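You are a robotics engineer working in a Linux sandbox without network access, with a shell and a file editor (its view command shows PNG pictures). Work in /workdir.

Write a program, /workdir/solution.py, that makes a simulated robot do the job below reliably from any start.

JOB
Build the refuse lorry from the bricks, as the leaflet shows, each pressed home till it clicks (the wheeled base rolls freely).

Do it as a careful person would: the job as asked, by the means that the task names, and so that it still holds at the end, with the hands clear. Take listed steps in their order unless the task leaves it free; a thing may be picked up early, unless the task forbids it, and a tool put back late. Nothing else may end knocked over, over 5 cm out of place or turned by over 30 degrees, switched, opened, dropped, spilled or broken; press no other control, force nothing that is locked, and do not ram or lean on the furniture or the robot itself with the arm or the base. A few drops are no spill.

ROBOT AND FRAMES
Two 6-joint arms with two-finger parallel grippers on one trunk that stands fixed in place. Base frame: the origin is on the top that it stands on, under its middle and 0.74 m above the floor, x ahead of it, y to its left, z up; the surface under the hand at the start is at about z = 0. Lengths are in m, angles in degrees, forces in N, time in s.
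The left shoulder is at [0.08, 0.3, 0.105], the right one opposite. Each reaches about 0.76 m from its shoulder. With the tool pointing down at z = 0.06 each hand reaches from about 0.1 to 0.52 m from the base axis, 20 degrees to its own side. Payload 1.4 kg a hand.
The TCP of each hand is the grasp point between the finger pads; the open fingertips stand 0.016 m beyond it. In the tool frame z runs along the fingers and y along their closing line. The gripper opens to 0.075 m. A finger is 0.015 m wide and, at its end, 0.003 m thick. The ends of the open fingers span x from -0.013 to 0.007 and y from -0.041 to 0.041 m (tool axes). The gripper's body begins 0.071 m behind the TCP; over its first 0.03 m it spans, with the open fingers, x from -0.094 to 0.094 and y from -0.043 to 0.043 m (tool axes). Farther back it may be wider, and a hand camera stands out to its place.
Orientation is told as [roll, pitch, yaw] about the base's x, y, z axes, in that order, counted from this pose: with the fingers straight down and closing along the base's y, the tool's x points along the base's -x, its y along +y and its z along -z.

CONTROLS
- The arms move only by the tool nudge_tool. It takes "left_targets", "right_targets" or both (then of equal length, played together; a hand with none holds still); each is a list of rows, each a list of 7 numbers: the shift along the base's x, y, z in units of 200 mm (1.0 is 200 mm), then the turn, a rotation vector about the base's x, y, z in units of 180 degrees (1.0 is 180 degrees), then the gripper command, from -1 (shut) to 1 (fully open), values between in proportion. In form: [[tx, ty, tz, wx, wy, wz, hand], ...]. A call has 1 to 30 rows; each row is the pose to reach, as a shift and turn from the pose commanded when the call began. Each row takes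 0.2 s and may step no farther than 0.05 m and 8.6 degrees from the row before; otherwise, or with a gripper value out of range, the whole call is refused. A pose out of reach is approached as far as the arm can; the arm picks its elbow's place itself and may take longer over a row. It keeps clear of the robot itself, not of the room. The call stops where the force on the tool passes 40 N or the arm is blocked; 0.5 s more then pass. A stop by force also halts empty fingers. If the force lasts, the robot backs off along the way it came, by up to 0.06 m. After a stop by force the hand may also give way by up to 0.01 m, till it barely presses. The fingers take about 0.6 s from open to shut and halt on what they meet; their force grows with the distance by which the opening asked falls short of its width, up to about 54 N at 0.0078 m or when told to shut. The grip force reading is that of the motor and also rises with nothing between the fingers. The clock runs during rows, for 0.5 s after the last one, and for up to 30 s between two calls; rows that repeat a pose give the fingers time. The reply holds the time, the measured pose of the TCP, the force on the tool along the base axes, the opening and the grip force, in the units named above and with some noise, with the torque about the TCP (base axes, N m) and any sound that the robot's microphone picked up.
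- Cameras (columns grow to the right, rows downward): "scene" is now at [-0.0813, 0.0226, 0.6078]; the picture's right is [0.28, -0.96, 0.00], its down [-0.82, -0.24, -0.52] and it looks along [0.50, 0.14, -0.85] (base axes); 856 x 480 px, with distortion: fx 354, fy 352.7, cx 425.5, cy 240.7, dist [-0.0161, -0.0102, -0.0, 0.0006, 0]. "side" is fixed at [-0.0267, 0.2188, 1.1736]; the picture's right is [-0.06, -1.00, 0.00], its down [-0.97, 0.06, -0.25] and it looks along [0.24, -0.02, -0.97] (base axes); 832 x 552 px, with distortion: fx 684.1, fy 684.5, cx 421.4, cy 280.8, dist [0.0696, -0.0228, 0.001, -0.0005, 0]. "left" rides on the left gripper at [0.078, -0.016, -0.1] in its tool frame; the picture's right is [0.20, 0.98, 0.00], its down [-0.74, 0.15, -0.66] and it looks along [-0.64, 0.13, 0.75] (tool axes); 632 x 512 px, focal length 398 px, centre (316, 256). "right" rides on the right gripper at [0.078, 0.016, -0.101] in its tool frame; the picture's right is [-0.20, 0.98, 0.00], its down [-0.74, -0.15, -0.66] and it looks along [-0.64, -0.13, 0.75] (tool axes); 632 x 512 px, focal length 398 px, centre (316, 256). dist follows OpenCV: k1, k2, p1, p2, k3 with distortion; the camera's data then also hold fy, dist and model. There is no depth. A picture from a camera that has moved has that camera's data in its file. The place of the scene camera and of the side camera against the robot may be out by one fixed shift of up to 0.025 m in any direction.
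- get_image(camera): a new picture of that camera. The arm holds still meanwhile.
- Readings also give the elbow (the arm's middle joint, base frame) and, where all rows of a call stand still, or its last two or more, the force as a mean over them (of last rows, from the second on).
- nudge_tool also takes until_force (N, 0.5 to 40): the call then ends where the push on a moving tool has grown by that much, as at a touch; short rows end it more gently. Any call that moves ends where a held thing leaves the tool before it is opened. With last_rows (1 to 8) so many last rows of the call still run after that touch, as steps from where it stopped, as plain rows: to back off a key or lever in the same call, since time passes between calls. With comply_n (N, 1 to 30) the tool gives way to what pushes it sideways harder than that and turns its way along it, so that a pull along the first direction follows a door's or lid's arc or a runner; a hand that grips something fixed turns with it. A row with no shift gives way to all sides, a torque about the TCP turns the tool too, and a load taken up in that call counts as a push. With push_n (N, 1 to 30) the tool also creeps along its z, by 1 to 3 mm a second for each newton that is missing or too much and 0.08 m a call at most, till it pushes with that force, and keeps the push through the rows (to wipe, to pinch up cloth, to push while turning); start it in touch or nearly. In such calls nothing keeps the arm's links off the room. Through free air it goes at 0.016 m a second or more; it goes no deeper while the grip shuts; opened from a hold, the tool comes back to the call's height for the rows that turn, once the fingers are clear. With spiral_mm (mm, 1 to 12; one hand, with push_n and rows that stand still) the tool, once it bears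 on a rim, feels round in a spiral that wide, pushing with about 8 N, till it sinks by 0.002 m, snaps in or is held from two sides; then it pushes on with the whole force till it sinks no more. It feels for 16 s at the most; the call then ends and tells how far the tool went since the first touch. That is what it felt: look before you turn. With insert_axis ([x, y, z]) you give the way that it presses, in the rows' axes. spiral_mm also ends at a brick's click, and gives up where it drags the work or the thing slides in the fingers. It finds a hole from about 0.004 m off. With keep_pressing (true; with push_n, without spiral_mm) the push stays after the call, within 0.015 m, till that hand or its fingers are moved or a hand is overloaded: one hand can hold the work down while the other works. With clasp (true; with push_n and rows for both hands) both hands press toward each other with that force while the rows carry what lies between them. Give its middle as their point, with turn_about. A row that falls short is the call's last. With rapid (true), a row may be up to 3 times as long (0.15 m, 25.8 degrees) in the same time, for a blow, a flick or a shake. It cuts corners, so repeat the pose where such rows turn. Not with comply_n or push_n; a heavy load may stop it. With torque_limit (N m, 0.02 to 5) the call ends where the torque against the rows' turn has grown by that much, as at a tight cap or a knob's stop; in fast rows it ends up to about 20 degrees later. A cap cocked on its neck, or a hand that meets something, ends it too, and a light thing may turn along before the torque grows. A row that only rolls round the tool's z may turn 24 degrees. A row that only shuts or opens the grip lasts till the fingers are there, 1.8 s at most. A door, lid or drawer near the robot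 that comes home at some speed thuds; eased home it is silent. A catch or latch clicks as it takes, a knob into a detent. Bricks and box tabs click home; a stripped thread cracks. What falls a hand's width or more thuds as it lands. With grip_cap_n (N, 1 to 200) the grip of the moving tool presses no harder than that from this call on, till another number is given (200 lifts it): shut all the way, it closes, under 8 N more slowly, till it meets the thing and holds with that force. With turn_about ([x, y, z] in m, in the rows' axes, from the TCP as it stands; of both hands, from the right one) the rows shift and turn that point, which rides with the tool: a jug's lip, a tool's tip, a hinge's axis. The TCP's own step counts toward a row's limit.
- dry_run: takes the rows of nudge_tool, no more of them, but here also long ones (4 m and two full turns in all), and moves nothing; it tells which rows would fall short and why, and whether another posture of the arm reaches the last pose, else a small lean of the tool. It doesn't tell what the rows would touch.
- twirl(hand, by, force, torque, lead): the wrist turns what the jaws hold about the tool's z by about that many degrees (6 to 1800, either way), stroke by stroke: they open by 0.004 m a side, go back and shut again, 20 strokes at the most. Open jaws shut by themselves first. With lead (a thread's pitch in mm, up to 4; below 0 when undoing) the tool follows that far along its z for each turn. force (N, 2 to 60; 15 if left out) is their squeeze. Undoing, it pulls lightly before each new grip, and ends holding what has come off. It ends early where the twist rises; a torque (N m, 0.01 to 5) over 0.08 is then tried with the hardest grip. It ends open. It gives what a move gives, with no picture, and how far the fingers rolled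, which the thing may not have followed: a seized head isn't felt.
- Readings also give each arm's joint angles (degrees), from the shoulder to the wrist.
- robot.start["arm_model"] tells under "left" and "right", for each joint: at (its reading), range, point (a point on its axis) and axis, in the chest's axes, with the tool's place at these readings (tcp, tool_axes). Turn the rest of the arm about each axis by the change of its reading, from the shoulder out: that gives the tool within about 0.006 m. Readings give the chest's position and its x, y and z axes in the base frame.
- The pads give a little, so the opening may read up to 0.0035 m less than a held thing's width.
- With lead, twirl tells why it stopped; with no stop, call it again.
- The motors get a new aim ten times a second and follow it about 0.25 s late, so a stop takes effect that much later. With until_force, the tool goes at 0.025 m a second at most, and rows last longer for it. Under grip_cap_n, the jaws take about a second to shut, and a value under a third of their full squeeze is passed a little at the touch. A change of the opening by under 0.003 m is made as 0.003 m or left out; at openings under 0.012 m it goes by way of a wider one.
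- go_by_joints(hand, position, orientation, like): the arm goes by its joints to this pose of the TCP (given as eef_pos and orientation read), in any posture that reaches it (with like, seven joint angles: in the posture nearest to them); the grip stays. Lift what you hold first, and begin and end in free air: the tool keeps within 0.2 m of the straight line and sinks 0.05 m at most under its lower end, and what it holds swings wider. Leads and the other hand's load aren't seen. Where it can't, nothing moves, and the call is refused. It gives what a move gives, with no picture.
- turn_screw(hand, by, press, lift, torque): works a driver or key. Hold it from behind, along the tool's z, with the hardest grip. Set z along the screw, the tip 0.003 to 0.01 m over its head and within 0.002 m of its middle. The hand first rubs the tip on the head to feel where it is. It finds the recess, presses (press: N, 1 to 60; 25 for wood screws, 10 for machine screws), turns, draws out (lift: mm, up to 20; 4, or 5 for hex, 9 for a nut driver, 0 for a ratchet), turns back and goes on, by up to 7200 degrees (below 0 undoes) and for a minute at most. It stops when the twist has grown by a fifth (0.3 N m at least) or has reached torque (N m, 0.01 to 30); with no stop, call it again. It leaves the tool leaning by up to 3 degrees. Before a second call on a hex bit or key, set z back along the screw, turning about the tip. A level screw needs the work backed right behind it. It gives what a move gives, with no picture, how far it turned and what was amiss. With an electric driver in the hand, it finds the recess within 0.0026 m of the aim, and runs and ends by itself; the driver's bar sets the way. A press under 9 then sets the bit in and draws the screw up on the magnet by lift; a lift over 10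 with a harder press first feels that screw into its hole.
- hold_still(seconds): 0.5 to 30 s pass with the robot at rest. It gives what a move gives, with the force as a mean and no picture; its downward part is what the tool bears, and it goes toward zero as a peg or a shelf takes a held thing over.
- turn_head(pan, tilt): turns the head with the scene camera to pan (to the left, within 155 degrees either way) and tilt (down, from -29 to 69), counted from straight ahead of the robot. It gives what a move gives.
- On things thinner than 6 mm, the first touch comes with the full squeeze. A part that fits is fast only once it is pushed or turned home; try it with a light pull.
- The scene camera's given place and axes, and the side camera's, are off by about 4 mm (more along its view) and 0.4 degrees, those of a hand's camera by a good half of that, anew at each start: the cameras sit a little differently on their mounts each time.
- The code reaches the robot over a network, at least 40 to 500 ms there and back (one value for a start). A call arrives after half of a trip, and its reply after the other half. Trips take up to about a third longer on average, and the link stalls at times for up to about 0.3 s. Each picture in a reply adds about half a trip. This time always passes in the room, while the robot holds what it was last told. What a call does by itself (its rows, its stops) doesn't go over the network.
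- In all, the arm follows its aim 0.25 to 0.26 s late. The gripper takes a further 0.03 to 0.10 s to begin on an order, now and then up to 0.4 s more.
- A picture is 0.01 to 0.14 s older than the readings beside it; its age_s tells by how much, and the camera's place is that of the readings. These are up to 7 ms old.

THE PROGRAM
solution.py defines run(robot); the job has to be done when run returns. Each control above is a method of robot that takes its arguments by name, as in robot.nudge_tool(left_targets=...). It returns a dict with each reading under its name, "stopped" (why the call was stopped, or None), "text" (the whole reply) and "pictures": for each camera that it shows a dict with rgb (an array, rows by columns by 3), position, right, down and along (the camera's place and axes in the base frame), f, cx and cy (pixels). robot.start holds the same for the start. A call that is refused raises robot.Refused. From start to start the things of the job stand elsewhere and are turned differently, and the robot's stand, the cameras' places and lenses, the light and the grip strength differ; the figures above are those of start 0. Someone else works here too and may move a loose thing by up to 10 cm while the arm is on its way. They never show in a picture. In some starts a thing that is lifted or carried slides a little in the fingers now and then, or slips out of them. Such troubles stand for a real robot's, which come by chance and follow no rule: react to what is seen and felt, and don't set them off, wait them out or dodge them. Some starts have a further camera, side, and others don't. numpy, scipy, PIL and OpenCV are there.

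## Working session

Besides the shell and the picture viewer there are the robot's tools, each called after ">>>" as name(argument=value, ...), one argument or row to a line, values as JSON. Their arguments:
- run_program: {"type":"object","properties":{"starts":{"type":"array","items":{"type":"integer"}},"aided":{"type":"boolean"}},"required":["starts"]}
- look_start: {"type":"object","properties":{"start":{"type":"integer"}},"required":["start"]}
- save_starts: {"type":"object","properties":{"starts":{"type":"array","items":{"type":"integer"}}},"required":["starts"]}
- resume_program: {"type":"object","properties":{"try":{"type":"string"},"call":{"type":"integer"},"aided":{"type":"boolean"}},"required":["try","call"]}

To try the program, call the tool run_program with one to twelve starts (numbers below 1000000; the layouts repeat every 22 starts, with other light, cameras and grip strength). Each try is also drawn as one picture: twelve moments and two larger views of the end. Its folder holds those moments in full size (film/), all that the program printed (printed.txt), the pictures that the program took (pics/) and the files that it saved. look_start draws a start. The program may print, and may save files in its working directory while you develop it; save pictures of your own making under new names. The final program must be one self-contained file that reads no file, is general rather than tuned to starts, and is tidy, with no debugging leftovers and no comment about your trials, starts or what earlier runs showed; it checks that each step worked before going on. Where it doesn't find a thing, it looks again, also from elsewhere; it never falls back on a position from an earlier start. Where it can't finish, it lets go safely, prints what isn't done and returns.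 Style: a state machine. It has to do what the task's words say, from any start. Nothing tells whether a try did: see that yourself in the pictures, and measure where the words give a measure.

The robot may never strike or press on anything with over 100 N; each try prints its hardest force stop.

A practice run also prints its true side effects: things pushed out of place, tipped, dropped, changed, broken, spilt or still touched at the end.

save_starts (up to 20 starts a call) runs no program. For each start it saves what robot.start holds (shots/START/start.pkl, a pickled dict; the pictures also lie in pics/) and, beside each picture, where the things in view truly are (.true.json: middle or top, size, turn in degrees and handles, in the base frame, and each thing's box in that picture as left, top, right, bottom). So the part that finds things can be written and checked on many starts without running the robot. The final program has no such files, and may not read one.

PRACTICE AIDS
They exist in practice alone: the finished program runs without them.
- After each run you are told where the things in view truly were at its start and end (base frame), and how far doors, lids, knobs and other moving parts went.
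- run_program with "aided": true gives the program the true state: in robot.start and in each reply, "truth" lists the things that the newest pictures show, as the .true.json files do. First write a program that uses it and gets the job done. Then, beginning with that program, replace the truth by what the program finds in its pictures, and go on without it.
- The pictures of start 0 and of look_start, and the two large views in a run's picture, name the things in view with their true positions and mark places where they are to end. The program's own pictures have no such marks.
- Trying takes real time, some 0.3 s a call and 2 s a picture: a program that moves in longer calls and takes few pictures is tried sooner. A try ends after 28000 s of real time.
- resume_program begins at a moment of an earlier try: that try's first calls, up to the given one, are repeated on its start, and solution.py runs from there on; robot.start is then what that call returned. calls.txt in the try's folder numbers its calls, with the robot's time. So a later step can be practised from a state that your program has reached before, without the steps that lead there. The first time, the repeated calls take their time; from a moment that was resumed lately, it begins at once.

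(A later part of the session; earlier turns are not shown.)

```bash
cd /workdir; cat dev/src/50_arm.py
```

```text
# ---------------------------------------------------------------- one arm

def joint_path(stops):
    """Joint readings from stop to stop, with a pause at each so that no corner is cut."""
    path = []
    for start, end in zip(stops, stops[1:]):
        count = int(np.abs((end - start) / [5, 5, 5, 7, 7, 7]).max() / DEG) + 1
        path += [start + (end - start) * (i + 1) / count for i in range(count)] + [end]
    return path


def tucked(swing, twist=0.0):
    return np.array([swing, -15 * DEG, 5 * DEG, -10 * DEG, 0, twist])


PARKED = np.array([0, -10, -45, -10, 0, 0]) * DEG


class Load:
    """A thing in the hand; seat is its pose in the tool frame."""

    SNUG = np.diag(np.square([0.25 * MM] * 3 + [0.35 * DEG] * 3))
    SLIDING = np.diag(np.square([4 * MM, 1.5 * MM, 4 * MM, 0.8 * DEG, 6 * DEG, 0.8 * DEG]))

    def __init__(self, thing, seat):
        self.thing, self.seat, self.score = thing, seat, None
        self.reference = None

    def balls(self):
        corners = self.thing.shape.corners()
        low, high = corners.min(0), corners.max(0)
        grid = [np.linspace(a, b, int((b - a) / 0.02) + 2) for a, b in zip(low, high)]
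        points = apply(self.seat, list(itertools.product(*grid)))
        return np.c_[points, np.zeros(len(points))]

    def sits_well(self):
        """Whether a part is held squarely enough, and near enough to its middle, to be built in."""
        kind, tool = self.thing.kind, inv(self.seat)
        tips = apply(tool, TIP * UP)
        aside = -tips[:2] @ tool[:2, 0]
        low, high = (5 * MM, 15 * MM) if kind.height > PLATE else (-2.5 * MM, 4 * MM)
        near, far = (-2 * MM, 4.5 * MM) if kind.width < 20 * MM else (-8 * MM, 7 * MM)
        return tool[2, 2] < -np.cos(5 * DEG) and low < tips[2] < high and near < aside < far

    def sight(self, view, mount, screens=()):
        """Fits the thing in a picture: where it sat before or, failing that, wherever it may have slid."""
        shape, fit = self.thing.shape, Fit(inv(mount) @ self.seat)
        if self.reference is not None:
            fit = view.fit(shape, self.reference, self.reference, self.SNUG, screens, (3, 3, 2, 2))
        if self.reference is None or fit.share > 0.3 and fit.score < self.score - 0.1:
            to_thing = adjoint(inv(self.seat))
            starts = [inv(mount) @ pose(ry(turn * DEG), (0, 0, sink * MM)) @ self.seat
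                      for turn in (0, -6, 6, -14, 14) for sink in (-3, 0, 4, 9)]
            starts = sorted((view.slide(shape, start, 30, screens) for start in starts), key=lambda s: -s[0])
            rival = max((view.fit(shape, start, inv(mount) @ self.seat, to_thing @ self.SLIDING @ to_thing.T, screens)
                         for _, start in starts[:4]), key=lambda found: found.score)
            if rival.score > fit.score + 0.05:
                fit, self.reference, self.score = rival, rival.seen, rival.score
        self.seat = mount @ fit.seen
        return fit


class Arm:
    """Moves one arm in terms of its joint readings, making up for the joints' friction."""

    def __init__(self, robot, side, world):
        self.robot, self.side, self.world = robot, side, world
        self.foot = np.r_[robot.start["arm_model"][side]["point"][0][:2], robot.start["chest position"][2]]
        self.other, self.load = None, None
        self.slack, self.grip = np.zeros(6), 1.0
        self.break_away = np.tile([1, 1, 1, 0.9, 1.15, 1.0], (2, 1)) * DEG
        self.pulse, self.skew, self.at_rest = None, np.zeros(6), False
        self.take(robot.start)
        self.aim = self.q.copy()
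        mount = inv(forward(self.q, self.foot)) @ camera_pose(robot.start["pictures"][side])
        self.calibration = Calibration(world.estimate, self.foot, mount, self.q)

    def take(self, reply):
        roll, pitch, yaw = np.array(reply[self.side + "_orientation"]) * DEG
        self.q = inverse(pose(rz(yaw) @ ry(pitch) @ rx(roll) @ DOWN, reply[self.side + "_eef_pos"]), self.foot)
        self.gap = reply[self.side + "_finger_gap"]
        self.force = np.array(reply[self.side + "_contact_force"])
        self.world.listen(reply)
        self.at_rest = False
        return reply

    def tool(self):
        return self.calibration.tool(self.q, self.slack)

    def solve(self, T, margin=0.0):
        """The readings at which the TCP truly has the pose T, or None where it cannot."""
        q = self.calibration.readings_for(T)
        if q is None or (q < LOWEST + margin).any() or (q > HIGHEST - margin).any():
            return None
        return q

    def eased(self, T):
        """The pose T, leaning outward as far as the wrist's range demands."""
        q = self.calibration.readings_for(T)
        if q is None:
            return T
        lean = rz(q[0])[:, 1] * -max(q[3] - HIGHEST[3] + 1 * DEG, 0)
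        return pose(exp6(np.r_[0, 0, 0, lean])[:3, :3] @ T[:3, :3], T[:3, 3])

    def look(self, background=None):
        """A picture, with the load fitted in it; background is a thing that may hide a part of the load."""
        view = View(self.robot.get_image(camera=self.side)["pictures"][self.side])
        view.calibration, view.slack = self.calibration, self.slack
        view.q = inverse(view.camera @ inv(self.calibration.stated_mount), self.foot)
        # The camera's stated place tells the joints more finely than the readings do, but a little askew.
        if self.at_rest:
            self.skew = view.q - self.q
        self.q = view.q - self.skew
        self.learn_friction()
        if not self.calibration.fingers_seen and self.gap > OPENING - 0.5 * MM:
            self.calibration.learn_seat(view)
        mount = self.calibration.mount()
        view.camera = self.calibration.tool(view.q, self.slack) @ mount
        view.screens = [solid.moved(inv(mount)) for solid in finger_solids(self.gap)]
        view.last_row = int(0.8 * view.height)
        if self.load is not None:
            solids = [] if background is None else background.shape.solids
            view.load = self.load.sight(view, mount, [s.moved(inv(view.camera) @ background.place()) for s in solids])
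            view.screens += [solid.moved(view.load.seen) for solid in self.load.thing.shape.solids]
            if self.load.thing.shape.studs:
                studs = np.array(self.load.thing.shape.studs) - UP * STUD / 2
                view.screens.append(box_round(studs, np.array([STUD_OUTER, STUD_OUTER, STUD / 2])).moved(view.load.seen))
        return view

    # Keeping clear of things.

    def bulk(self):
        """Two boxes round the arm as it stands parked, which it does whenever the other one moves."""
        points, axes, T = chain(PARKED, self.foot)
        links = link_balls(points, axes)[:, :3]
        column = np.r_[links[:3], [self.foot * [1, 1, 0]]]
        reach = np.r_[links[2:], apply(T, hand_balls(self.gap, self.side)[:, :3])]
        return [box_round(group, 0.045) for group in (column, reach)]

    def obstacles(self, margin, without=()):
        room, wary = self.world.room, self.world.wary
        things = [(thing.bulk(), margin + (4 * MM + wary / 2) * (thing.kind is BASE))
                  for thing in self.world.things if thing not in without]
        return Obstacles((room.fixtures, margin + room.doubt + wary), (room.plates, margin),
                         (room.mast + self.other.bulk(), 20 * MM + wary), *things)

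    def balls(self, gap=None, load=None):
        """The hand, with its load, as balls in the tool frame."""
        balls, load = hand_balls(self.gap if gap is None else gap, self.side), load or self.load
        return balls if load is None else np.r_[balls, load.balls()]

    def lowest(self, T, balls):
        return (apply(T, balls[:, :3])[:, 2] - balls[:, 3]).min()

    def clearances(self, q, balls, obstacles, floor=None):
        """The room that the arm has at q from each obstacle, from a floor and from its own upper arm."""
        floor = self.world.floor() if floor is None else floor
        points, axes, T = self.calibration.chain(q)
        hand = np.c_[apply(T, balls[:, :3]), balls[:, 3]]
        return np.r_[obstacles.clearances(np.r_[hand, link_balls(points, axes)]), (hand[:, 2] - hand[:, 3]).min() - floor,
                     self.elbow_room(points, hand) - 48 * MM - self.world.wary]

    def clearance(self, q, balls, obstacles, floor=None):
        return self.clearances(q, balls, obstacles, floor).min()

    def elbow_room(self, points, hand):
        ways = ((points[0] * [1, 1, 0], points[0]), (points[1], points[2]))
        return min((segment_distance(hand[:, :3], a, b) - hand[:, 3]).min() for a, b in ways)

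    def permits(self, path):
        """Asks the robot, where the hand comes near its body, whether it would follow a path."""
        body, balls = Obstacles((self.world.room.mast + self.other.bulk(), 0)), hand_balls(OPENING, self.side)
        for q in path:
            points, _, T = chain(q, self.foot)
            hand = np.c_[apply(T, balls[:, :3]), balls[:, 3]]
            if min(self.elbow_room(points, hand) - 40 * MM, body.clearances(hand).min()) < 50 * MM:
                chosen = [path[i] for i in np.unique(np.linspace(0, len(path) - 1, 30).round().astype(int))]
                reply = self.robot.dry_run(**{self.side + "_targets": self.rows(chosen)})
                return "every row is in reach" in reply["text"]
        return True

    @staticmethod
    def detours(start, goal):
        """Stops by way of which the arm may get from start to goal, the plainest first."""
        yield []
        for back in (10, 20):
            lift = np.array([0, -back * DEG, 0, 0, 0, 0])
            yield from ([start + lift], [goal + lift], [start + lift, goal + lift])
        for first, second in itertools.product((start[5], goal[5]), repeat=2):
            yield [tucked(start[0], first), tucked(goal[0], second)]

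    def ways(self, goal):
        """Free paths to the readings goal. Close to its two ends a path may be as cramped as they are."""
        balls, obstacles, chance = self.balls(), self.obstacles(15 * MM), np.random.default_rng(self.world.looks)
        ends = [(end, self.clearances(end, balls, obstacles)) for end in (self.q, goal)]

        def clear(path):
            for q in path:
                needs = [room - 2 * MM + 0.04 * max(np.abs(q - end).max() - 0.1, 0) for end, room in ends]
                if (self.clearances(q, balls, obstacles) < np.minimum(np.minimum(*needs), 0)).any():
                    return False
            return True

        def way_out(end):
            stops = np.clip(end + chance.normal(0, 20 * DEG, (150, 6)), LOWEST, HIGHEST)
            return next(([stop] for stop in stops if self.clearance(stop, balls, obstacles) > 10 * MM
                         and clear(joint_path([end, stop]))), [])

        for attempt in range(12):
            first, last = [self.q] + (way_out(self.q) if attempt else []), (way_out(goal) if attempt else []) + [goal]
            paths = (joint_path(first + stops + last) for stops in self.detours(first[-1], last[0]))
            yield from itertools.islice(filter(clear, paths), 2)

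    def travel(self, goal, onward=()):
        """Goes to the readings goal through free air; onward is the way that is to follow from there."""
        for path in itertools.islice(self.ways(goal), 3 if onward else 8):
            if self.permits(path + list(onward)):
                return self.follow(path)
        raise Trouble(f"the {self.side} arm has no free way")

    def hover_for(self, T, rise, balls, obstacles):
        """A pose, higher by rise, from which the hand can come straight to the pose T; or None."""
        for back in (UP, UP - T[:3, 2], -T[:3, 2])[:1 if T[2, 2] < -0.999 else 3]:
            stops = [shift(*back / back[2] * rise * share) @ T for share in (0, 0.2, 0.45, 1)]
            readings = (self.solve(stop, 2 * DEG) for stop in stops)
            if all(q is not None and self.clearance(q, balls, obstacles, -1 * MM) > 0 for q in readings):
                return stops[-1]
        return None

    def park(self):
        if np.abs(self.q - PARKED).max() > 3 * DEG:
            self.travel(PARKED)

    def vantage(self, point, twist, pitch, roll=0, distance=0.075):
        """Free readings from which the camera has a point before the fingertips; or None."""
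        R = rz(bearing(point - self.foot)) @ ry(pitch * DEG) @ rx(roll * DEG) @ rz(twist * DEG) @ DOWN
        q = self.solve(pose(R, point - R @ [0, 0, distance]))
        free = q is not None and self.clearance(q, self.balls(), self.obstacles(15 * MM)) > 0
        return q if free else None

    def rise(self, height):
        """Lifts the hand straight up or, where that is out of reach, by the shoulder alone."""
        if height < 0:
            return
        try:
            path = self.line(self.tool(), self.eased(shift(z=height) @ self.tool()), 0.01)
        except Trouble:
            lever = np.linalg.norm((self.tool()[:3, 3] - self.foot)[:2])
            path = joint_path([self.q, self.q - [0, height / max(lever, 0.25), 0, 0, 0, 0]])
        self.follow(path)

    def set_down(self):
        """Lowers a load on to whatever is under it, lets go and rises."""
        if self.load is not None:
            balls = self.load.balls()[:, :3]
            sinking = (shift(z=-depth) @ self.tool() for depth in np.arange(0, 0.4, 3 * MM))
            below = self.obstacles(0.0)
            end = next(T for T in sinking if min(below.distance(apply(T, balls)).min(), apply(T, balls)[:, 2].min()) < 0)
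            self.glide(end, 0.006)
            self.load = None
            self.set_gap(self.gap + 16 * MM)
            self.rise(60 * MM)

    # Moving.

    def rows(self, aims):
        origin, poses = forward(self.aim, self.foot), [forward(aim, self.foot) for aim in aims]
        return [np.r_[(T[:3, 3] - origin[:3, 3]) / 0.2, rotvec(T[:3, :3] @ origin[:3, :3].T) / np.pi, self.grip].tolist()
                for T in poses]

    def send(self, aims):
        """Plays joint aims, one a row, splitting rows and calls where they would be too long."""
        steps, last, self.pulse = [], self.aim, None
        for aim in aims:
            step = log6(inv(forward(last, self.foot)) @ forward(aim, self.foot))
            count = int(max(np.linalg.norm(step[:3]) / 0.042, np.linalg.norm(step[3:]) / (7.5 * DEG))) + 1
            steps += [last + (aim - last) * (i + 1) / count for i in range(count)]
            last = aim
        while steps:
            turns = np.array([np.linalg.norm(row[3:6]) for row in self.rows(steps[:30])])
            count = len(turns) if turns.max() < 0.9 else int(np.argmax(turns >= 0.9))
            reply = self.take(self.robot.nudge_tool(**{self.side + "_targets": self.rows(steps[:count])}))
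            self.aim, steps = steps[count - 1], steps[count:]
            if reply["stopped"] or "out of reach" in reply["text"]:
                self.aim = self.q.copy()
                raise Trouble(f"the {self.side} arm fell short: {reply['stopped']}")

    def follow(self, path, press=0.0):
        """Runs through joint readings, pressing down with a force; each aim leads by the lag of the moving joints."""
        aims, last, lead = [], self.q, np.zeros(6)
        for q in path:
            moving = np.abs(q - last) > 0.12 * DEG
            lead = np.where(moving, np.sign(q - last), lead)
            last = np.where(moving, q, last)
            aim = self.leaning(q, press) + lead * FRICTION_LAG
            aim[0] += lead[0] * 0.18 * DEG
            aims.append(np.clip(aim, LOWEST - 1.5 * DEG, HIGHEST + 0.5 * DEG))
        self.slack = np.where(lead != 0, lead, self.slack)
        self.send(aims)

    def glide(self, end, pace=0.01):
        self.follow(self.line(self.tool(), end, pace))

    def settle(self):
        """Aims at where the arm is, which stops its creeping and rids the aim of its gathered error."""
        T = forward(self.q, self.foot)
        angles = Rotation.from_matrix(T[:3, :3] @ DOWN).as_euler("xyz", degrees=True)
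        try:
            aim = self.q
            self.take(self.robot.go_by_joints(hand=self.side, position=T[:3, 3].tolist(), orientation=angles.tolist()))
            self.aim = aim
        except self.robot.Refused:
            self.send([self.q] * 3)
        self.at_rest = True

    def lift_a_little(self, height):
        """Lifts the hand by the shoulder alone, aiming higher and higher till it has come up."""
        start, turn = self.q, height / np.linalg.norm((self.tool()[:3, 3] - self.foot)[:2])
        for extra in np.arange(0, 3, 0.5) * DEG:
            self.follow([start - [0, turn + extra, 0, 0, 0, 0]] * 3)
            if start[1] - self.q[1] > 0.7 * turn:
                break
        self.settle()

    def flick(self, change):
        """Turns the wrist's three joints by small angles; the smallest need a pulse that breaks their friction."""
        start, change = self.q, np.r_[0, 0, 0, change]
        way = np.sign(change)
        self.slack = np.where(way != 0, way, self.slack)
        if np.abs(change).max() > 0.7 * DEG:
            return self.send([start] + [start + change + way * FRICTION_LAG * 1.1] * 4 + [start + change])
        kick = way * self.break_away[(way > 0).astype(int), np.arange(6)]
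        self.send([start, start + kick + change / 0.45, start + change / 2])
        self.pulse = start, change

    def learn_friction(self):
        """Sets the next pulses by how far the last one has turned the joints."""
        if self.pulse is not None:
            (start, change), self.pulse = self.pulse, None
            way = np.sign(change)
            moved, which = way * (self.q - start), ((way > 0).astype(int), np.arange(6))
            short = np.where(moved < 0.25 * np.abs(change), 0.2 * DEG,
                             np.clip(np.abs(change) - moved, -0.15 * DEG, 0.15 * DEG))
            self.break_away[which] = np.clip(self.break_away[which] + short * np.abs(way), 0.5 * DEG, 2.2 * DEG)
            note("    flick", change[3:] / DEG, (self.q - start)[3:] / DEG, self.break_away[which][3:] / DEG)

    def readings(self, T):
        q = self.solve(T)
        if q is None:
            raise Trouble("a pose is out of reach")
        return q

    def line(self, start, end, pace):
        """Joint readings along the straight way between two true poses."""
        step = log6(inv(start) @ end)
        count = int(max(np.linalg.norm(step[:3]) / pace, np.linalg.norm(step[3:]) / (6 * DEG))) + 1
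        return [self.readings(between(start, end, (i + 1) / count)) for i in range(count)]

    def leaning(self, q, force, point=None):
        """The aim at which the arm, held at the readings q, presses down with a force at a point or its fingertips."""
        point = apply(self.calibration.tool(q), TIP * UP) if point is None else point
        return q - self.calibration.jacobian(q, point)[2] * force / STIFFNESS

    def touch_down(self, stoop):
        """Lets the hand down by the shoulder alone till it bears lightly. Returns the readings to lean from."""
        q = self.q + [0, stoop + 1.1 * DEG, 0, 0, 0, 0]
        self.send([self.q, (self.q + q) / 2, q] + [q + [0, 0.7 * DEG, 0, 0, 0, 0]] * 4)
        return q

    def rocking(self, point):
        """The turns of the joints that tip the hand outward about a point, for each radian."""
        return np.linalg.solve(self.calibration.jacobian(self.q, point), np.r_[0, 0, 0, -rz(self.q[0])[:, 1]])

    def bear_down(self, q, point, force, tip=0.0):
        """Leans on a point till the force is read, tipping the hand outward meanwhile. Returns the last aim."""
        asked, turn = 4.0, self.rocking(point) * tip
        more = force - 8 - asked
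        for _ in range(4):
            ramp = np.r_[np.linspace(asked, asked + more, int(more / 4) + 2)[1:], [asked + more] * 2]
            self.send([self.leaning(q, push, point) + turn * min(push / 28, 1) for push in ramp])
            asked, more = asked + more, min(force - self.force[2], force + 10 - asked - more)
            note("  lean", round(asked), self.world.clicks, self.force, (self.q - q) / DEG)
            if more < 2:
                break
        return self.aim

    def ask_gap(self, gap):
        self.grip = float(np.clip(2 * gap / OPENING - 1, -1, 1))

    def set_gap(self, gap):
        self.ask_gap(gap)
        self.send([self.q] * 5)

    def correction(self, have, want, q=None):
        """The turns of the shoulder and the wrist that bring a pose that rides on the hand to another."""
        miss = np.r_[want[:3, 3] - have[:3, 3], rotvec(want[:3, :3] @ have[:3, :3].T)[2]]
        J = self.calibration.jacobian(self.q if q is None else q, have[:3, 3])
        return np.linalg.solve(J[np.ix_([0, 1, 2, 5], [1, 3, 4, 5])], miss)
```

```bash
cd /workdir; cat dev/src/20_parts.py; cat dev/debug.py
```

```text
# ---------------------------------------------------------------- the parts and the leaflet's steps

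PITCH, BRICK, PLATE, DECK = 16 * MM, 19.2 * MM, 6.4 * MM, 31.6 * MM
STUD, STUD_OUTER, STUD_INNER, SEAM = 4.3 * MM, 4.6 * MM, 2.9 * MM, 0.25 * MM
WALL, TUBE = 3.0 * MM, (4.8 * MM, 6.4 * MM)


class Shape:
    """Sample points on a thing's edges, and the convex bodies it is made of.

    Its origin is the middle of its underside, and x runs along its length.
    """

    def __init__(self):
        self.points, self.tangents, self.brighter = np.zeros((3, 0, 3))
        self.solids, self.studs = [], []

    def add(self, points, tangents, brighter=0.0):
        self.points = np.r_[self.points, points]
        self.tangents = np.r_[self.tangents, np.broadcast_to(tangents, points.shape)]
        self.brighter = np.r_[self.brighter, np.broadcast_to(brighter, points.shape)]

    def line(self, a, b):
        count = max(1, int(np.linalg.norm(b - a) / (1.5 * MM)))
        self.add(a + np.outer((np.arange(count) + 0.5) / count, b - a), unit(b - a))

    def loop(self, corners):
        for a, b in zip(corners, np.roll(corners, 1, axis=0)):
            self.line(a, b)

    def ring(self, T, radius, count, outside=0):
        """A circle round the z axis of T; outside is +1 or -1 where that side is brighter or darker."""
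        a = (np.arange(count) + 0.5) * 2 * np.pi / count
        out = np.c_[np.cos(a), np.sin(a), 0 * a] @ T[:3, :3].T
        self.add(T[:3, 3] + radius * out, np.cross(T[:3, 2], out), outside * out)
        return T[:3, 3] + radius * out

    def prism(self, half_length, profile):
        ends = [np.array([[s * half_length, y, z] for y, z in profile]) for s in (-1, 1)]
        for end in ends:
            self.loop(end)
        for a, b in zip(*ends):
            self.line(a, b)
        self.solids.append(Solid(np.vstack(ends)))

    def block(self, half_length, half_width, low, high):
        self.prism(half_length, [(-half_width, low), (half_width, low), (half_width, high), (-half_width, high)])

    def cylinder(self, T, radius, low, high, count):
        rims = [self.ring(T @ shift(z=z), radius, count)[::count // 16] for z in (low, high)]
        self.solids.append(Solid(np.vstack(rims)))

    def stud_grid(self, columns, rows, z, y=0.0):
        for i, j in itertools.product(range(columns), range(rows)):
            top = shift((i - (columns - 1) / 2) * PITCH, y + (j - (rows - 1) / 2) * PITCH, z + STUD)
            self.ring(top, STUD_INNER, 12, 1)
            self.ring(top, STUD_OUTER, 12, -1)
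            self.studs.append(top[:3, 3])

    def hollow(self, columns, rows):
        """The inner edge of the walls and the ends of the tubes, which show when a part lies on its back."""
        x, y = columns * PITCH / 2 - WALL, rows * PITCH / 2 - WALL
        self.loop(np.array([(-x, -y, SEAM), (x, -y, SEAM), (x, y, SEAM), (-x, y, SEAM)]))
        for i in range((columns - 1) * (rows - 1)):
            for radius in TUBE:
                self.ring(shift((i + 1 - columns / 2) * PITCH, 0, SEAM), radius, 16)

    def corners(self):
        return np.vstack([solid.corners for solid in self.solids] + self.studs)

    def joined(self, other, T):
        """This shape with another one set on it at T; edges that end up buried are left out."""
        whole = Shape()
        solids = [s.moved(T) for s in other.solids]
        keep = np.min([s.distance(self.points) for s in solids], axis=0) > -1 * MM
        whole.add(self.points[keep], self.tangents[keep], self.brighter[keep])
        points = apply(T, other.points)
        fresh = np.min([s.distance(points) for s in self.solids], axis=0) > 0.5 * MM
        whole.add(points[fresh], other.tangents[fresh] @ T[:3, :3].T, other.brighter[fresh] @ T[:3, :3].T)
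        whole.solids = self.solids + solids
        whole.studs = [p for p in self.studs if min(s.distance(p) for s in solids) > 0]
        whole.studs += [apply(T, p) for p in other.studs]
        return whole


class Kind:
    """A sort of part: its colour, size, shape and the turn after which it looks the same."""

    def __init__(self, name, colour, columns, rows, height, form="brick"):
        self.name, self.colour, self.height, self.form = name, colour, height, form
        self.length, self.width = columns * PITCH, rows * PITCH
        self.period = 2 * np.pi if form == "slope" else np.pi / 2 if columns == rows else np.pi
        self.shape = shape = Shape()
        x, y = self.length / 2 - SEAM, self.width / 2 - SEAM
        if form == "slope":
            shape.prism(x, [(-y, SEAM), (y, SEAM), (y, height), (0, height), (-y, PLATE)])
        elif form == "round":
            shape.cylinder(pose(), x - 0.15 * MM, SEAM, height, 64)
        elif form == "base":
            shape.block(x, y, height - 9.8 * MM, height)
            for along, side in itertools.product((-1, 1), (-1, 1)):
                axle = pose(rx(-side * np.pi / 2), (along * 49 * MM, 0, 13.8 * MM))
                shape.cylinder(axle, 13.6 * MM, 33.6 * MM, 46.4 * MM, 16)
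        else:
            shape.block(x, y, SEAM, height)
        if form not in ("base", "round"):
            shape.hollow(columns, rows)
        if form == "slope":
            shape.stud_grid(columns, 1, height, PITCH / 2)
        elif form != "tile":
            shape.stud_grid(columns, rows, height)

    def resting(self, rotation):
        """Its pose over its spot on the table when it is turned thus."""
        corners = self.shape.corners() @ rotation.T
        return pose(rotation, np.r_[-(rotation @ UP)[:2] * self.height / 2, -corners[:, 2].min()])

    def turns(self, rest):
        return np.arange(0, self.period if abs(rest[2, 2]) > 0.99 else 2 * np.pi, 7.5 * DEG)

    def tumbles(self):
        """The ways in which it may lie after a fall, other than upright."""
        rotations = [rx(np.pi / 2), rx(np.pi)]
        if self.form == "slope":
            rotations += [rx(-np.pi / 2), rx(138.6 * DEG)]
        if self.form == "round":
            rotations += [rx(np.pi / 2) @ rz(spin * DEG) for spin in (30, 60)]
        if self.length > self.width and self.height == BRICK:
            rotations += [ry(np.pi / 2)]
        return [self.resting(rotation) for rotation in rotations]


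BASE = Kind("wheeled base", "dark", 8, 4, DECK, "base")
GREEN = Kind("green 2x4 brick", "green", 4, 2, BRICK)
SLOPE = Kind("green sloped brick", "green", 4, 2, BRICK, "slope")
BLACK_PLATE = Kind("black plate", "dark", 4, 2, PLATE)
WHITE_PLATE = Kind("white plate", "pale", 4, 2, PLATE)
WINDOW = Kind("window frame", "pale", 4, 1, 2 * BRICK, "window")
ORANGE = Kind("orange 2x4 brick", "orange", 4, 2, BRICK)
ORANGE_SLIM = Kind("orange 1x4 brick", "orange", 4, 1, BRICK)
ORANGE_PLATE = Kind("orange plate", "orange", 4, 2, PLATE)
GREY_TILE = Kind("grey tile", "pale", 4, 2, PLATE, "tile")
BLUE = Kind("blue 2x2 brick", "blue", 2, 2, BRICK)
BEACON = Kind("yellow round brick", "yellow", 2, 2, BRICK, "round")
YELLOW_TILE = Kind("yellow tile", "yellow", 2, 2, PLATE, "tile")
KINDS = [BASE, GREEN, SLOPE, BLACK_PLATE, WHITE_PLATE, WINDOW, ORANGE, ORANGE_SLIM, ORANGE_PLATE,
         GREY_TILE, BLUE, BEACON, YELLOW_TILE]


class Slot:
    """A part's place in the lorry: in studs from the middle of the base, in plates above its deck, and its turn."""

    def __init__(self, step, kind, x, y, level, turn):
        self.step, self.kind = step, kind
        self.pose = pose(rz(turn * DEG), (x * PITCH, y * PITCH, DECK + level * PLATE))
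        self.camera_side = np.array([-np.sign(x), -float(x == 0), 0])
        self.over_axle = abs(x) >= 3

    def pose_for(self, seat):
        """Of the part's equivalent poses, the one that has the hand's camera over the lorry's middle."""
        turns = np.arange(0, 2 * np.pi - 0.1, self.kind.period)
        return max((self.pose @ flat(0, 0, turn) for turn in turns),
                   key=lambda T: (T @ inv(seat))[:3, 0] @ self.camera_side)

    def thumb_poses(self):
        """Two poses of the shut hand, in the lorry's frame, that bear on opposite corners of the part's top."""
        kind, side = self.kind, self.camera_side
        middle = apply(self.pose, (kind.height + STUD * (kind.form != "tile")) * UP)
        corner = self.pose[:3, 0] * (kind.length - PITCH) / 2
        if self.over_axle:
            middle[0] = np.sign(middle[0]) * 47 * MM
        elif kind.form == "slope":
            middle += side * 5 * MM
        elif kind.width < 20 * MM:
            middle -= side * 3 * MM
        else:
            corner += side * PITCH / 2
        return [pose(np.c_[side, np.cross(side, UP), -UP], middle + way * corner + TIP * UP) for way in (1, -1)]

    def open_side(self):
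        """The level direction away from the parts that already stand beside this one; nil where none do."""
        body = box_round(apply(self.pose, self.kind.shape.solids[0].corners), np.array([1, 1, -1]) * MM).corners
        for built in LEAFLET[:LEAFLET.index(self)]:
            corners = apply(built.pose, built.kind.shape.solids[0].corners)
            if (corners.min(0) < body.max(0)).all() and (corners.max(0) > body.min(0)).all():
                return unit((self.pose - built.pose)[:3, 3] * np.abs(self.camera_side))
        return np.zeros(3)


# The cab is at +x and the building arm at -y.
LEAFLET = [Slot(*entry) for entry in (
    (2, GREEN, 0, -1, 0, 0), (2, GREEN, 0, 1, 0, 0),
    (3, BLACK_PLATE, -3, 0, 0, 90), (3, BLACK_PLATE, 3, 0, 0, 90),
    (4, ORANGE, 3, 0, 1, 90), (4, WHITE_PLATE, 1, 0, 3, 90), (4, WHITE_PLATE, -1, 0, 3, 90),
    (5, GREEN, 0, -1, 4, 0), (5, GREEN, 0, 1, 4, 0),
    (6, SLOPE, -1, 0, 7, -90), (6, GREEN, 1, 0, 7, 90),
    (7, ORANGE_SLIM, 2.5, 0, 4, 90), (7, ORANGE_SLIM, 2.5, 0, 7, 90), (7, WINDOW, 3.5, 0, 4, 90),
    (8, GREY_TILE, 1, 0, 10, 90), (8, ORANGE_PLATE, 3, 0, 10, 90),
    (9, BLUE, -3, 0, 1, 90), (9, BLUE, -3, 0, 4, 90),
    (10, YELLOW_TILE, -3, 0, 7, 90), (10, BEACON, 3, 0, 11, 90))]
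import pickle,time
np.set_printoptions(precision=2,suppress=True,linewidth=200,legacy='1.25')
def show(T): return np.r_[T[:3,3]/MM,rotvec(T[:3,:3])/DEG].round(1)
_log=open('notes.txt','w');_calls=[0,60]
_print=print;_said=Counter()
def note(*a): a and _print(f"[{_calls[0]}]",*[tuple(map(float,x)) if isinstance(x,(tuple,list)) and x and isinstance(x[0],float) else x for x in a],file=_log,flush=True)
def print(*a):
    note('##',*a)
    a=[str(x)[:70] for x in a]
    if str(a[0]).startswith('Step'): _calls[1]=_calls[0]
    elif not str(a[0]).startswith('Not done'):
        _said[a[0][:30]]+=1
        if _said[a[0][:30]]<3: _print(f'[{_calls[0]}]',*a)
SAVE=('bring','inspect','recover')
RESUME=None
_fixed={id(x):i for i,x in enumerate(KINDS+LEAFLET+[k.shape for k in KINDS])}
class _P(pickle.Pickler):
    def persistent_id(s,o): return 'robot' if isinstance(o,_Counted) else _fixed.get(id(o))
def _save(j,name):
    views=j.world.room.views if j.world.room else None
    try:
        if views: j.world.room.views=[]
        with open(f'state_{_calls[0]}.pkl','wb') as f: _P(f).dump((name,j))
    except Exception as e: note('save failed',repr(e))
    finally:
        if views: j.world.room.views=views
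def _load(path,robot):
    fixed=KINDS+LEAFLET+[k.shape for k in KINDS]
    class U(pickle.Unpickler):
        def persistent_load(s,p): return robot if p=='robot' else fixed[p]
        def find_class(s,m,n): return globals()[n] if isinstance(globals().get(n),type) and globals()[n].__module__==Job.__module__ else super().find_class(m,n)
    return U(open(path,'rb')).load()
def _wrap(name):
    f=getattr(Job,name)
    def g(self):
        e=self.errand
        note('>',name,round(time.process_time()),*((e.arm.side,e.thing.kind.name,flat_terms(e.thing.spot())*[1,1,1/DEG],'tilt',round(np.arccos(-e.grasp.tool[2,2])/DEG),'w',e.grasp.width,'to',None if e.spot is None else flat_terms(e.spot)*[1,1,1/DEG]) if name=='reach' else ()))
        if name in SAVE: _save(self,name)
        r=f(self)
        if name=='study_base': pickle.dump(dict(heads=[(v.rgb,v.camera,v.focal,v.centre) for v in self.world.room.views],things=[(t.kind.name,t.place()) for t in self.world.things]),open('map.pkl','wb'))
        return r
    g.__name__=name;setattr(Job,name,g)
for _n in 'view_room search study_base decide prepare_site reach drag descend grip put_down bring lower align press start_over try_lifting tamp release inspect recover finish'.split():
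    if hasattr(Job,_n): _wrap(_n)
class _Cap(BaseException): pass
class _Counted:
    def __init__(s,r): s._r=r
    def __getattr__(s,n):
        f=getattr(s._r,n)
        if n in('start','Refused'): return f
        def g(**k):
            _calls[0]+=1
            if _calls[0]-_calls[1]>300: raise _Cap
            r=f(**k)
            if 'heard' in r.get('text',''): note('  ',n,[l for l in r['text'].split('\n') if 'heard' in l])
            if r.get('stopped') or (n!='dry_run' and 'out of reach' in r['text']): note('!!',n,[l for l in r['text'].split('\n') if not l.startswith(('left_','right_','chest','head','truth'))])
            return r
        return g
def run(robot):
    import sys,types
    if Job.__module__ not in sys.modules or getattr(sys.modules[Job.__module__],'Job',None) is not Job:
        m=types.ModuleType('lorry_mod');m.__dict__.update(globals());sys.modules['lorry_mod']=m
        for c in [c for c in globals().values() if isinstance(c,type) and c.__module__==Job.__module__]: c.__module__='lorry_mod'
    if RESUME:
        name,j=_load('/workdir/runs/%s/state_%d.pkl'%RESUME,_Counted(robot));_calls[:]=RESUME[1],RESUME[1]
        return _go(j,name)
    pickle.dump({k:(v if k!='pictures' else {c:{a:b for a,b in p.items() if a!='rgb'} for c,p in v.items()}) for k,v in robot.start.items()},open('start.pkl','wb'))
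    _go(Job(_Counted(robot)),'view_room')
def _go(j,name):
    try: j.run(getattr(j,name))
    except _Cap: _print('CAP')
    _print('placed',20-len(j.to_do),'clicks',j.world.clicks,'calls',_calls[0],'cpu',round(time.process_time()))
```

```bash
cd /workdir; cat dev/src/46_world.py; cat dev/src/44_room.py
```

```text
# ---------------------------------------------------------------- the things on the table

class Thing:
    """A part, or the lorry, that rests on the table; rest is its pose over its spot there."""

    LOOSE = np.array([30 * MM, 30 * MM, 20 * DEG])

    def __init__(self, estimate, kind, place, rest=np.eye(4)):
        self.estimate, self.kind, self.shape, self.rest = estimate, kind, kind.shape, rest
        self.last_seen = 0
        self.put(place, self.LOOSE)

    def spot(self):
        return flat(*self.estimate.mean[self.index])

    def place(self):
        return self.spot() @ self.rest

    def middle(self):
        return self.spot()[:3, 3]

    def lean(self):
        return np.arccos(np.clip(self.rest[2, 2], -1, 1))

    def upright(self):
        return self.lean() < 5 * DEG

    def top(self):
        return apply(self.rest, self.shape.corners())[:, 2].max()

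    def put(self, place, spread):
        """Notes that the thing now lies about at this place."""
        self.anchor = flat_terms(place @ inv(self.rest))
        self.index = self.estimate.add(self.anchor, np.diag(np.square(spread)))

    def slopes(self):
        """How its three numbers move it in its own frame."""
        S = np.zeros((6, 3))
        S[:2, :2], S[5, 2] = rz(-self.estimate.mean[self.index[2]])[:2, :2], 1
        return adjoint(inv(self.rest)) @ S

    def bulk(self, spot=None):
        groups = [self.shape.corners()]
        if self.kind is BASE:
            groups = [BASE.shape.corners(), groups[0][np.abs(groups[0][:, 1]) < BASE.width / 2]]
        return [box_round(corners).moved(self.place() if spot is None else spot @ self.rest) for corners in groups]


def freedom(rest, roam):
    """The covariance, in its own frame, of a thing that may have slid by about roam and turned to match."""
    A = adjoint(inv(rest))
    return A @ np.diag(np.square([roam, roam, 0, 0, 0, roam / 0.06])) @ A.T


class World:
    """What is known of the table: where the things are, and which spots still need a look."""

    RANGE, GOOD = 0.37, 0.6
    WARY = 12 * MM

    def __init__(self):
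        self.estimate, self.things, self.room, self.looks = Filter(), [], None, 0
        self.stock = Counter([BASE] + [slot.kind for slot in LEAFLET])
        self.base_found, self.lost_lorry, self.fallen = False, None, Counter()
        self.wary = self.WARY
        self.clicks = 0
        xs, ys = np.arange(-0.2, 0.85, 0.015), np.arange(-1.05, 1.05, 0.015)
        self.cells = np.array([(x, y, 0.0) for x in xs for y in ys])
        self.unseen = np.zeros(len(self.cells))

    def listen(self, reply):
        """Counts the parts that are home: each clicks as it gets there, and pops if it comes up again."""
        heard = " ".join(line for line in reply.get("text", "").splitlines() if line.startswith("heard"))
        self.clicks += heard.count("click") - heard.count("pop")

    def foretell(self, view, thing):
        """A thing's pose in the camera's frame, the unknowns that it hangs on, their slopes, and its noise."""
        view.camera = view.calibration.tool(view.q, view.slack) @ view.calibration.mount()
        seen = inv(view.camera) @ thing.place()
        slopes, noise = view.calibration.effects(view.q, view.slack, seen)
        # The swing's slope is taken at a fixed point, or the filter would think it can tell the swing's offset.
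        lever = thing.anchor - view.calibration.stated_foot
        slopes[:, 0] = thing.slopes() @ [lever[1], -lever[0], -1]
        return seen, np.r_[view.calibration.index, thing.index], np.c_[slopes, thing.slopes()], noise

    def screens(self, view, thing):
        return [solid.moved(inv(view.camera)) for other in self.things
                if other is not thing and np.linalg.norm(other.middle() - thing.middle()) < 0.15
                for solid in other.bulk()]

    def find(self, view, thing, roam=5 * MM, strain=0.0, sway=0.0):
        """Fits a known thing near where it is thought to be.

        Strain allows for an arm that bends under load, and sway for a turn about the thing's length.
        """
        seen, index, slopes, noise = self.foretell(view, thing)
        spread = self.estimate.spread(index, slopes) + noise + freedom(thing.rest, roam)
        spread += np.diag(np.square([strain] * 3 + [strain / 0.12] * 3))
        spread[3, 3] += sway ** 2
        screens = self.screens(view, thing)
        reach = 2 * np.sqrt(np.trace(spread[:3, :3])) * view.focal / seen[2, 3]
        count = int(np.sqrt(np.trace(spread[3:, 3:])) / (3 * DEG))
        turns = [inv(thing.rest) @ flat(0, 0, i * 5 * DEG) @ thing.rest for i in range(-count, count + 1)]
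        _, start = max((view.slide(thing.shape, seen @ turn, reach, screens) for turn in turns), key=lambda s: s[0])
        return view.fit(thing.shape, start, seen, spread, screens)

    def off_by_a_stud(self, view, shape, fit, screens=()):
        """Rows of studs look alike: tries the fits one stud away, and goes on while one is better."""
        loose = np.diag(np.square([3 * MM] * 3 + [1 * DEG] * 3))
        for _ in range(3):
            starts = [fit.seen @ shift(x * PITCH, y * PITCH) for x, y in ((1, 0), (-1, 0), (0, 1), (0, -1))]
            rival = max((view.fit(shape, start, start, loose, screens, (3, 2)) for start in starts), key=lambda f: f.score)
            if rival.score <= fit.score:
                break
            fit = rival
        return fit

    def absorb(self, view, thing, fit):
        """Learns from a sight. One that is out of line is put down to the thing having moved, then to the arm."""
        for attempt in range(5):
            seen, index, slopes, noise = self.foretell(view, thing)
            spread = self.estimate.spread(index, slopes) + noise * 4 ** max(attempt - 1, 0)
            deviation = np.linalg.solve(fit.information + np.linalg.inv(spread), fit.pull(seen))
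            if deviation @ np.linalg.solve(spread, deviation) < 30:
                break
            if attempt == 0:
                thing.put(view.camera @ fit.seen, Thing.LOOSE)
            elif fit.score > 0.75 and fit.count > 150:
                self.estimate.loosen(view.calibration.index, Calibration.DRIFT * 15)
        self.estimate.update(index, slopes, spread, fit.information, fit.pull(seen))
        self.foretell(view, thing)
        thing.last_seen = self.looks

    def survey(self, view):
        """Brings the map up to date with a picture from a hand's camera."""
        self.looks += 1
        self.estimate.loosen(view.calibration.index, Calibration.DRIFT)
        explained = np.zeros((view.height, view.width), bool)
        for thing in sorted(self.things, key=lambda thing: np.linalg.norm(thing.middle() - view.camera[:3, 3])):
            explained |= self.revisit(view, thing)
        pixels = np.dstack(np.meshgrid(np.arange(2, view.width, 4), np.arange(2, view.height, 4)))
        ground = view.on_level(pixels)
        near = np.linalg.norm(ground - view.camera[:3, 3], axis=2) < self.RANGE + 0.1
        usable = (near & self.room.is_open(ground, 2 * MM)).repeat(4, 0).repeat(4, 1)[:view.height, :view.width]
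        usable &= view.unscreened
        colours = ("green", "orange", "blue", "yellow", "plain")
        for blob in self.blobs(view, np.any([view.colours[colour] for colour in colours], axis=0) & usable & ~explained):
            explained |= self.recapture(view, blob, usable & ~explained)
        for colour in colours:
            for blob in self.blobs(view, view.colours[colour] & usable & ~explained):
                explained |= self.recognise(view, blob, colour, usable & ~explained)
        self.drop_surplus()
        looked = view.sample(view.unscreened, self.cells) & (
            np.linalg.norm(self.cells - view.camera[:3, 3], axis=1) < self.RANGE)
        settled = view.sample(explained | ~grown(~view.colours["table"] & ~explained, 2), self.cells)
        self.unseen[looked] *= np.where(settled[looked], 0.0, 0.5)

    def revisit(self, view, thing):
        """Confirms a known thing, or forgets it if its place is bare. Returns the pixels that it explains."""
        seen = self.foretell(view, thing)[0]
        if seen[2, 3] < 0.05:
            return False
        mask = view.silhouette(apply(seen, thing.shape.corners()))
        shown = mask & view.unscreened
        if shown.sum() < 100 or np.linalg.norm(seen[:3, 3]) > self.RANGE:
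            return grown(mask, 8)
        fit = self.find(view, thing)
        if thing.kind is BASE and fit.share > 0.6:
            fit = self.off_by_a_stud(view, thing.shape, fit, self.screens(view, thing))
        if fit.score > self.GOOD - 0.05 * (thing.kind is BASE) and fit.share > 0.45:
            self.absorb(view, thing, fit)
            return grown(view.silhouette(apply(fit.seen, thing.shape.corners())), 4)
        whole = shown.sum() > 0.6 * cv2.contourArea(view.outline(apply(seen, thing.shape.corners())))
        if not whole or thing.kind is BASE and fit.score > 0.42:
            return grown(mask, 4)
        thing.last_seen = -1
        if thing.kind is BASE or view.colours["table"][shown].mean() > 0.7:
            self.forget(thing)
        return False

    def recapture(self, view, blob, usable):
        """Takes the lost lorry back into the map if a blob of all colours shows it. Returns its pixels."""
        lorry = self.lost_lorry
        if lorry is None or blob.sum() < 4000:
            return False
        fit = self.guess(view, blob, usable, lorry.shape, np.eye(4), lorry.anchor[2] + np.arange(-88, 89, 4) * DEG, 2)
        fit = self.off_by_a_stud(view, lorry.shape, fit)
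        if fit.score < self.GOOD - 0.05 or fit.share < 0.35:
            return False
        lorry.put(view.camera @ fit.seen, Thing.LOOSE)
        self.absorb(view, lorry, fit)
        self.things = [thing for thing in self.things if lorry.bulk()[0].distance(thing.middle() + 3 * MM * UP) > 0]
        self.things.append(lorry)
        self.lost_lorry = None
        return grown(view.silhouette(apply(fit.seen, lorry.shape.corners())), 4)

    def forget(self, thing):
        if thing in self.things:
            self.things.remove(thing)
        if thing.kind is BASE and self.base_found:
            self.lost_lorry = thing
        self.doubt(thing.middle(), 0.14)

    def floor(self):
        """The height above which a hand is clear of whatever is not in the map."""
        return 50 * MM if self.lost_lorry is None else self.lost_lorry.top() + 14 * MM

    def doubt(self, point, radius):
        near = np.linalg.norm((self.cells - point)[:, :2], axis=1) < radius
        self.unseen[near & self.room.is_open(self.cells, 8 * MM)] = 1.0

    @staticmethod
    def blobs(view, mask):
        mask = cv2.morphologyEx(mask.astype(np.uint8), cv2.MORPH_CLOSE, np.ones((5, 5)))
        count, labels, stats, middles = cv2.connectedComponentsWithStats(
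            cv2.morphologyEx(mask, cv2.MORPH_OPEN, np.ones((5, 5))))
        for label in range(1, count):
            distance = np.linalg.norm(view.on_level(middles[label]) - view.camera[:3, 3])
            if distance < World.RANGE and stats[label, cv2.CC_STAT_AREA] * (distance / view.focal) ** 2 > 3e-4:
                yield labels == label

    def recognise(self, view, blob, colour, usable):
        """Tries each kind of that colour on a blob and takes the best into the map. Returns its pixels."""
        colour = view.shade(blob) if colour == "plain" else colour
        kinds = [kind for kind in KINDS if kind.colour == colour and self.stock[kind] and not (kind is BASE and self.base_found)]
        guesses = [(self.guess(view, blob, usable, kind.shape, rest, kind.turns(rest)), kind, rest)
                   for kind in kinds for rest in [np.eye(4)] + (kind.tumbles() if self.fallen[kind] else [])]
        if not guesses:
            return False
        fit, kind, rest = max(guesses, key=lambda guess: guess[0].evidence())
        if kind is BASE:
            fit = self.off_by_a_stud(view, kind.shape, fit)
        if fit.score < (self.GOOD + 0.05 if fit.share > 0.75 else 0.8) or fit.share < (0.75 if kind is BASE else 0.55):
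            return False
        thing = Thing(self.estimate, kind, view.camera @ fit.seen, rest)
        self.absorb(view, thing, fit)
        self.things = [other for other in self.things
                       if other.kind is BASE or np.linalg.norm(other.middle() - thing.middle()) > 0.025]
        self.things.append(thing)
        return grown(view.silhouette(apply(fit.seen, kind.shape.corners())), 4)

    def guess(self, view, blob, usable, shape, rest, turns, effort=1):
        """The best fit of a shape to a blob, starting from the turns and places at which their outlines agree."""
        corners = shape.corners()
        corners = corners[ConvexHull(corners).vertices]
        level = apply(rest, corners)[:, 2].max() / 2
        blob, usable = (mask[::4, ::4].astype(np.uint8) for mask in (blob, usable))

        def drawn(seen):
            return cv2.fillConvexPoly(np.zeros_like(blob), view.outline(apply(seen, corners)), 1, shift=2) & usable

        def middle(mask):
            moments = cv2.moments(mask)
            return view.on_level(4 * np.array([moments["m10"], moments["m01"]]) / moments["m00"], level)

        def overlap(seen):
            mask = drawn(seen)
            return np.count_nonzero(mask & blob) / np.count_nonzero(mask | blob)

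        poses, target = [], middle(blob)
        for turn in turns:
            seen = inv(view.camera) @ flat(*target[:2], turn) @ rest
            for _ in range(3 * effort):
                mask = drawn(seen)
                if mask.any():
                    seen = inv(view.camera) @ shift(*target - middle(mask)) @ view.camera @ seen
            poses.append(seen)
        overlaps = np.array([overlap(seen) for seen in poses])
        chosen = [poses[i] for i in np.argsort(-overlaps)[:12 * effort] if overlaps[i] > max(0.45, overlaps.max() - 0.12)]
        starts = sorted(((*view.slide(shape, seen, 12 * effort ** 2), seen) for seen in chosen), key=lambda s: -s[0])
        fits = [Fit(poses[0])]
        for _, start, seen in starts[:3 * effort]:
            slopes, noise = view.calibration.effects(view.q, view.slack, seen)
            spread = self.estimate.spread(view.calibration.index, slopes) + noise + freedom(rest, 20 * MM)
            fits.append(view.fit(shape, start, seen, spread))
        return max((fit for fit in fits if fit.count == 0 or overlap(fit.seen) > 0.5), key=Fit.evidence)

    def drop_surplus(self):
        """Where a kind is in the map too often, one has been moved: the one seen longest ago goes."""
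        for kind in KINDS:
            found = sorted((thing for thing in self.things if thing.kind is kind), key=lambda thing: -thing.last_seen)
            for thing in found[self.stock[kind]:]:
                self.things.remove(thing)

    def missing(self):
        return [kind for kind in KINDS if sum(thing.kind is kind for thing in self.things) < self.stock[kind]]


# ---------------------------------------------------------------- the room

class Trouble(Exception):
    """A step did not go as planned."""


class Room:
    """The table, the walls round it, the leaflet and the robot's own fixed parts, from the head's pictures."""

    CELL, SURE = 4 * MM, 8 * MM
    LEAFLET_WIDTH, LEAFLET_DEPTH, LEAFLET_HEIGHT = 0.42, 0.149, 0.257
    BINS_HEIGHT = 0.22

    def __init__(self, views, feet):
        self.views, self.feet = views, feet
        self.doubt = 30 * MM
        self.plates = [box((-0.036, -0.101, 0), (0.036, 0.101, 0.01)).moved(shift(*foot[:2])) for foot in feet]
        self.mast = [box((-0.045, -0.045, 0), (0.045, 0.045, 0.09)), box((-0.03, -0.03, 0), (0.03, 0.03, 0.6)),
                     box((-0.17, -0.1, 0.5), (0.06, 0.1, 0.75))]
        self.measure()

    def is_table(self, points):
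        return np.any([view.sample(view.colours["table"], points) for view in self.views], axis=0)

    def measure(self):
        axis = np.arange(-1.2, 1.2, self.CELL)
        grid = np.dstack(np.meshgrid(axis, axis, indexing="ij") + (np.zeros((len(axis),) * 2),))
        mask = cv2.morphologyEx(self.is_table(grid).astype(np.uint8), cv2.MORPH_OPEN, np.ones((4, 4)))
        _, labels, stats, _ = cv2.connectedComponentsWithStats(mask)
        largest = 1 + stats[1:, cv2.CC_STAT_AREA].argmax()
        points = grid[labels == largest]
        turn = wrap(cv2.minAreaRect(points[:, :2].astype(np.float32))[2] * DEG, np.pi / 2)
        self.frame = flat(0, 0, turn)
        self.low, self.high = np.percentile(apply(inv(self.frame), points), [0.1, 99.9], axis=0)
        self.fixtures = self.walls() + [self.find_leaflet()]

    def walls(self):
        """The edges away from the robot count as walls; behind the left arm stand bins, higher than the table."""
        own = apply(inv(self.frame), self.feet)
        walls = [box((-2, 0, -2), (self.low[0], 2, self.BINS_HEIGHT)).moved(self.frame)]
        for axis, sign in itertools.product((0, 1), (-1, 1)):
            edge = (self.high if sign > 0 else self.low)[axis]
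            if sign > 0 or own[:, axis].min() - edge > 0.25:
                low, high = np.full(3, -2.0), np.full(3, 2.0)
                (low if sign > 0 else high)[axis] = edge
                walls.append(box(low, high).moved(self.frame))
        return walls

    def on_table(self, points, inset=0.0):
        local = apply(inv(self.frame), points)[..., :2]
        return ((local > self.low[:2] + inset) & (local < self.high[:2] - inset)).all(-1)

    def is_open(self, points, margin=0.0):
        """Which of these points on the table have nothing fixed within the margin."""
        fixed = Obstacles((self.fixtures + self.plates + self.mast, margin))
        level = points.reshape(-1, 3) * [1, 1, 0] + 5 * MM * UP
        return self.on_table(points, margin) & (fixed.distance(level) > 0).reshape(points.shape[:-1])

    def find_leaflet(self):
        """Its foot is the stretch of its width that has the table before it and hides the table behind it."""
        xs, ys = np.arange(0.15, 1.0, self.CELL), np.arange(-1.0, 1.0, self.CELL)
        grid = np.dstack(np.meshgrid(xs, ys, indexing="ij") + (np.zeros((len(xs), len(ys))),))
        span = int(self.LEAFLET_WIDTH / self.CELL)
        best = (-1, None)
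        for turn in np.arange(-30, 30.1, 1.0) * DEG:
            points = grid @ rz(turn).T
            table = self.is_table(points)
            hidden = ~table & self.on_table(points, 0.01)
            step = cv2.blur((table[:-2] & hidden[2:]).astype(np.float32), (span, 2))
            i, j = np.unravel_index(step.argmax(), step.shape)
            best = max(best, (step[i, j], pose(rz(turn), points[i + 1, j])), key=lambda found: found[0])
        if best[0] < 0.35:
            raise Trouble("the leaflet is not in sight")
        half = self.LEAFLET_WIDTH / 2 + 10 * MM
        side = [(-10 * MM, 0), (self.LEAFLET_DEPTH - 10 * MM, self.LEAFLET_HEIGHT), (0.3, self.LEAFLET_HEIGHT), (0.3, 0)]
        return Solid([(x, y, z) for x, z in side for y in (-half, half)]).moved(best[1])

    def register(self, things):
        """Shifts the head's camera so that the bright parts fall on their colours, then measures anew."""
        bright = [thing for thing in things if thing.kind.colour not in ("dark", "pale")]
        if len(bright) < 5:
            return
        steps = np.arange(-33, 34, 3) * MM
        shifts = np.array(list(itertools.product(steps, repeat=3)))
        votes = np.zeros(len(shifts))
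        for view, colour in itertools.product(self.views, {thing.kind.colour for thing in bright}):
            soft = cv2.GaussianBlur(view.colours[colour].astype(np.float32), (0, 0), 5)
            for thing in (thing for thing in bright if thing.kind.colour == colour):
                votes += view.sample(soft, apply(thing.place(), UP * thing.kind.height * 0.6) - shifts)
        for view in self.views:
            view.camera = shift(*shifts[votes.argmax()]) @ view.camera
        self.doubt = self.SURE
        self.measure()
```

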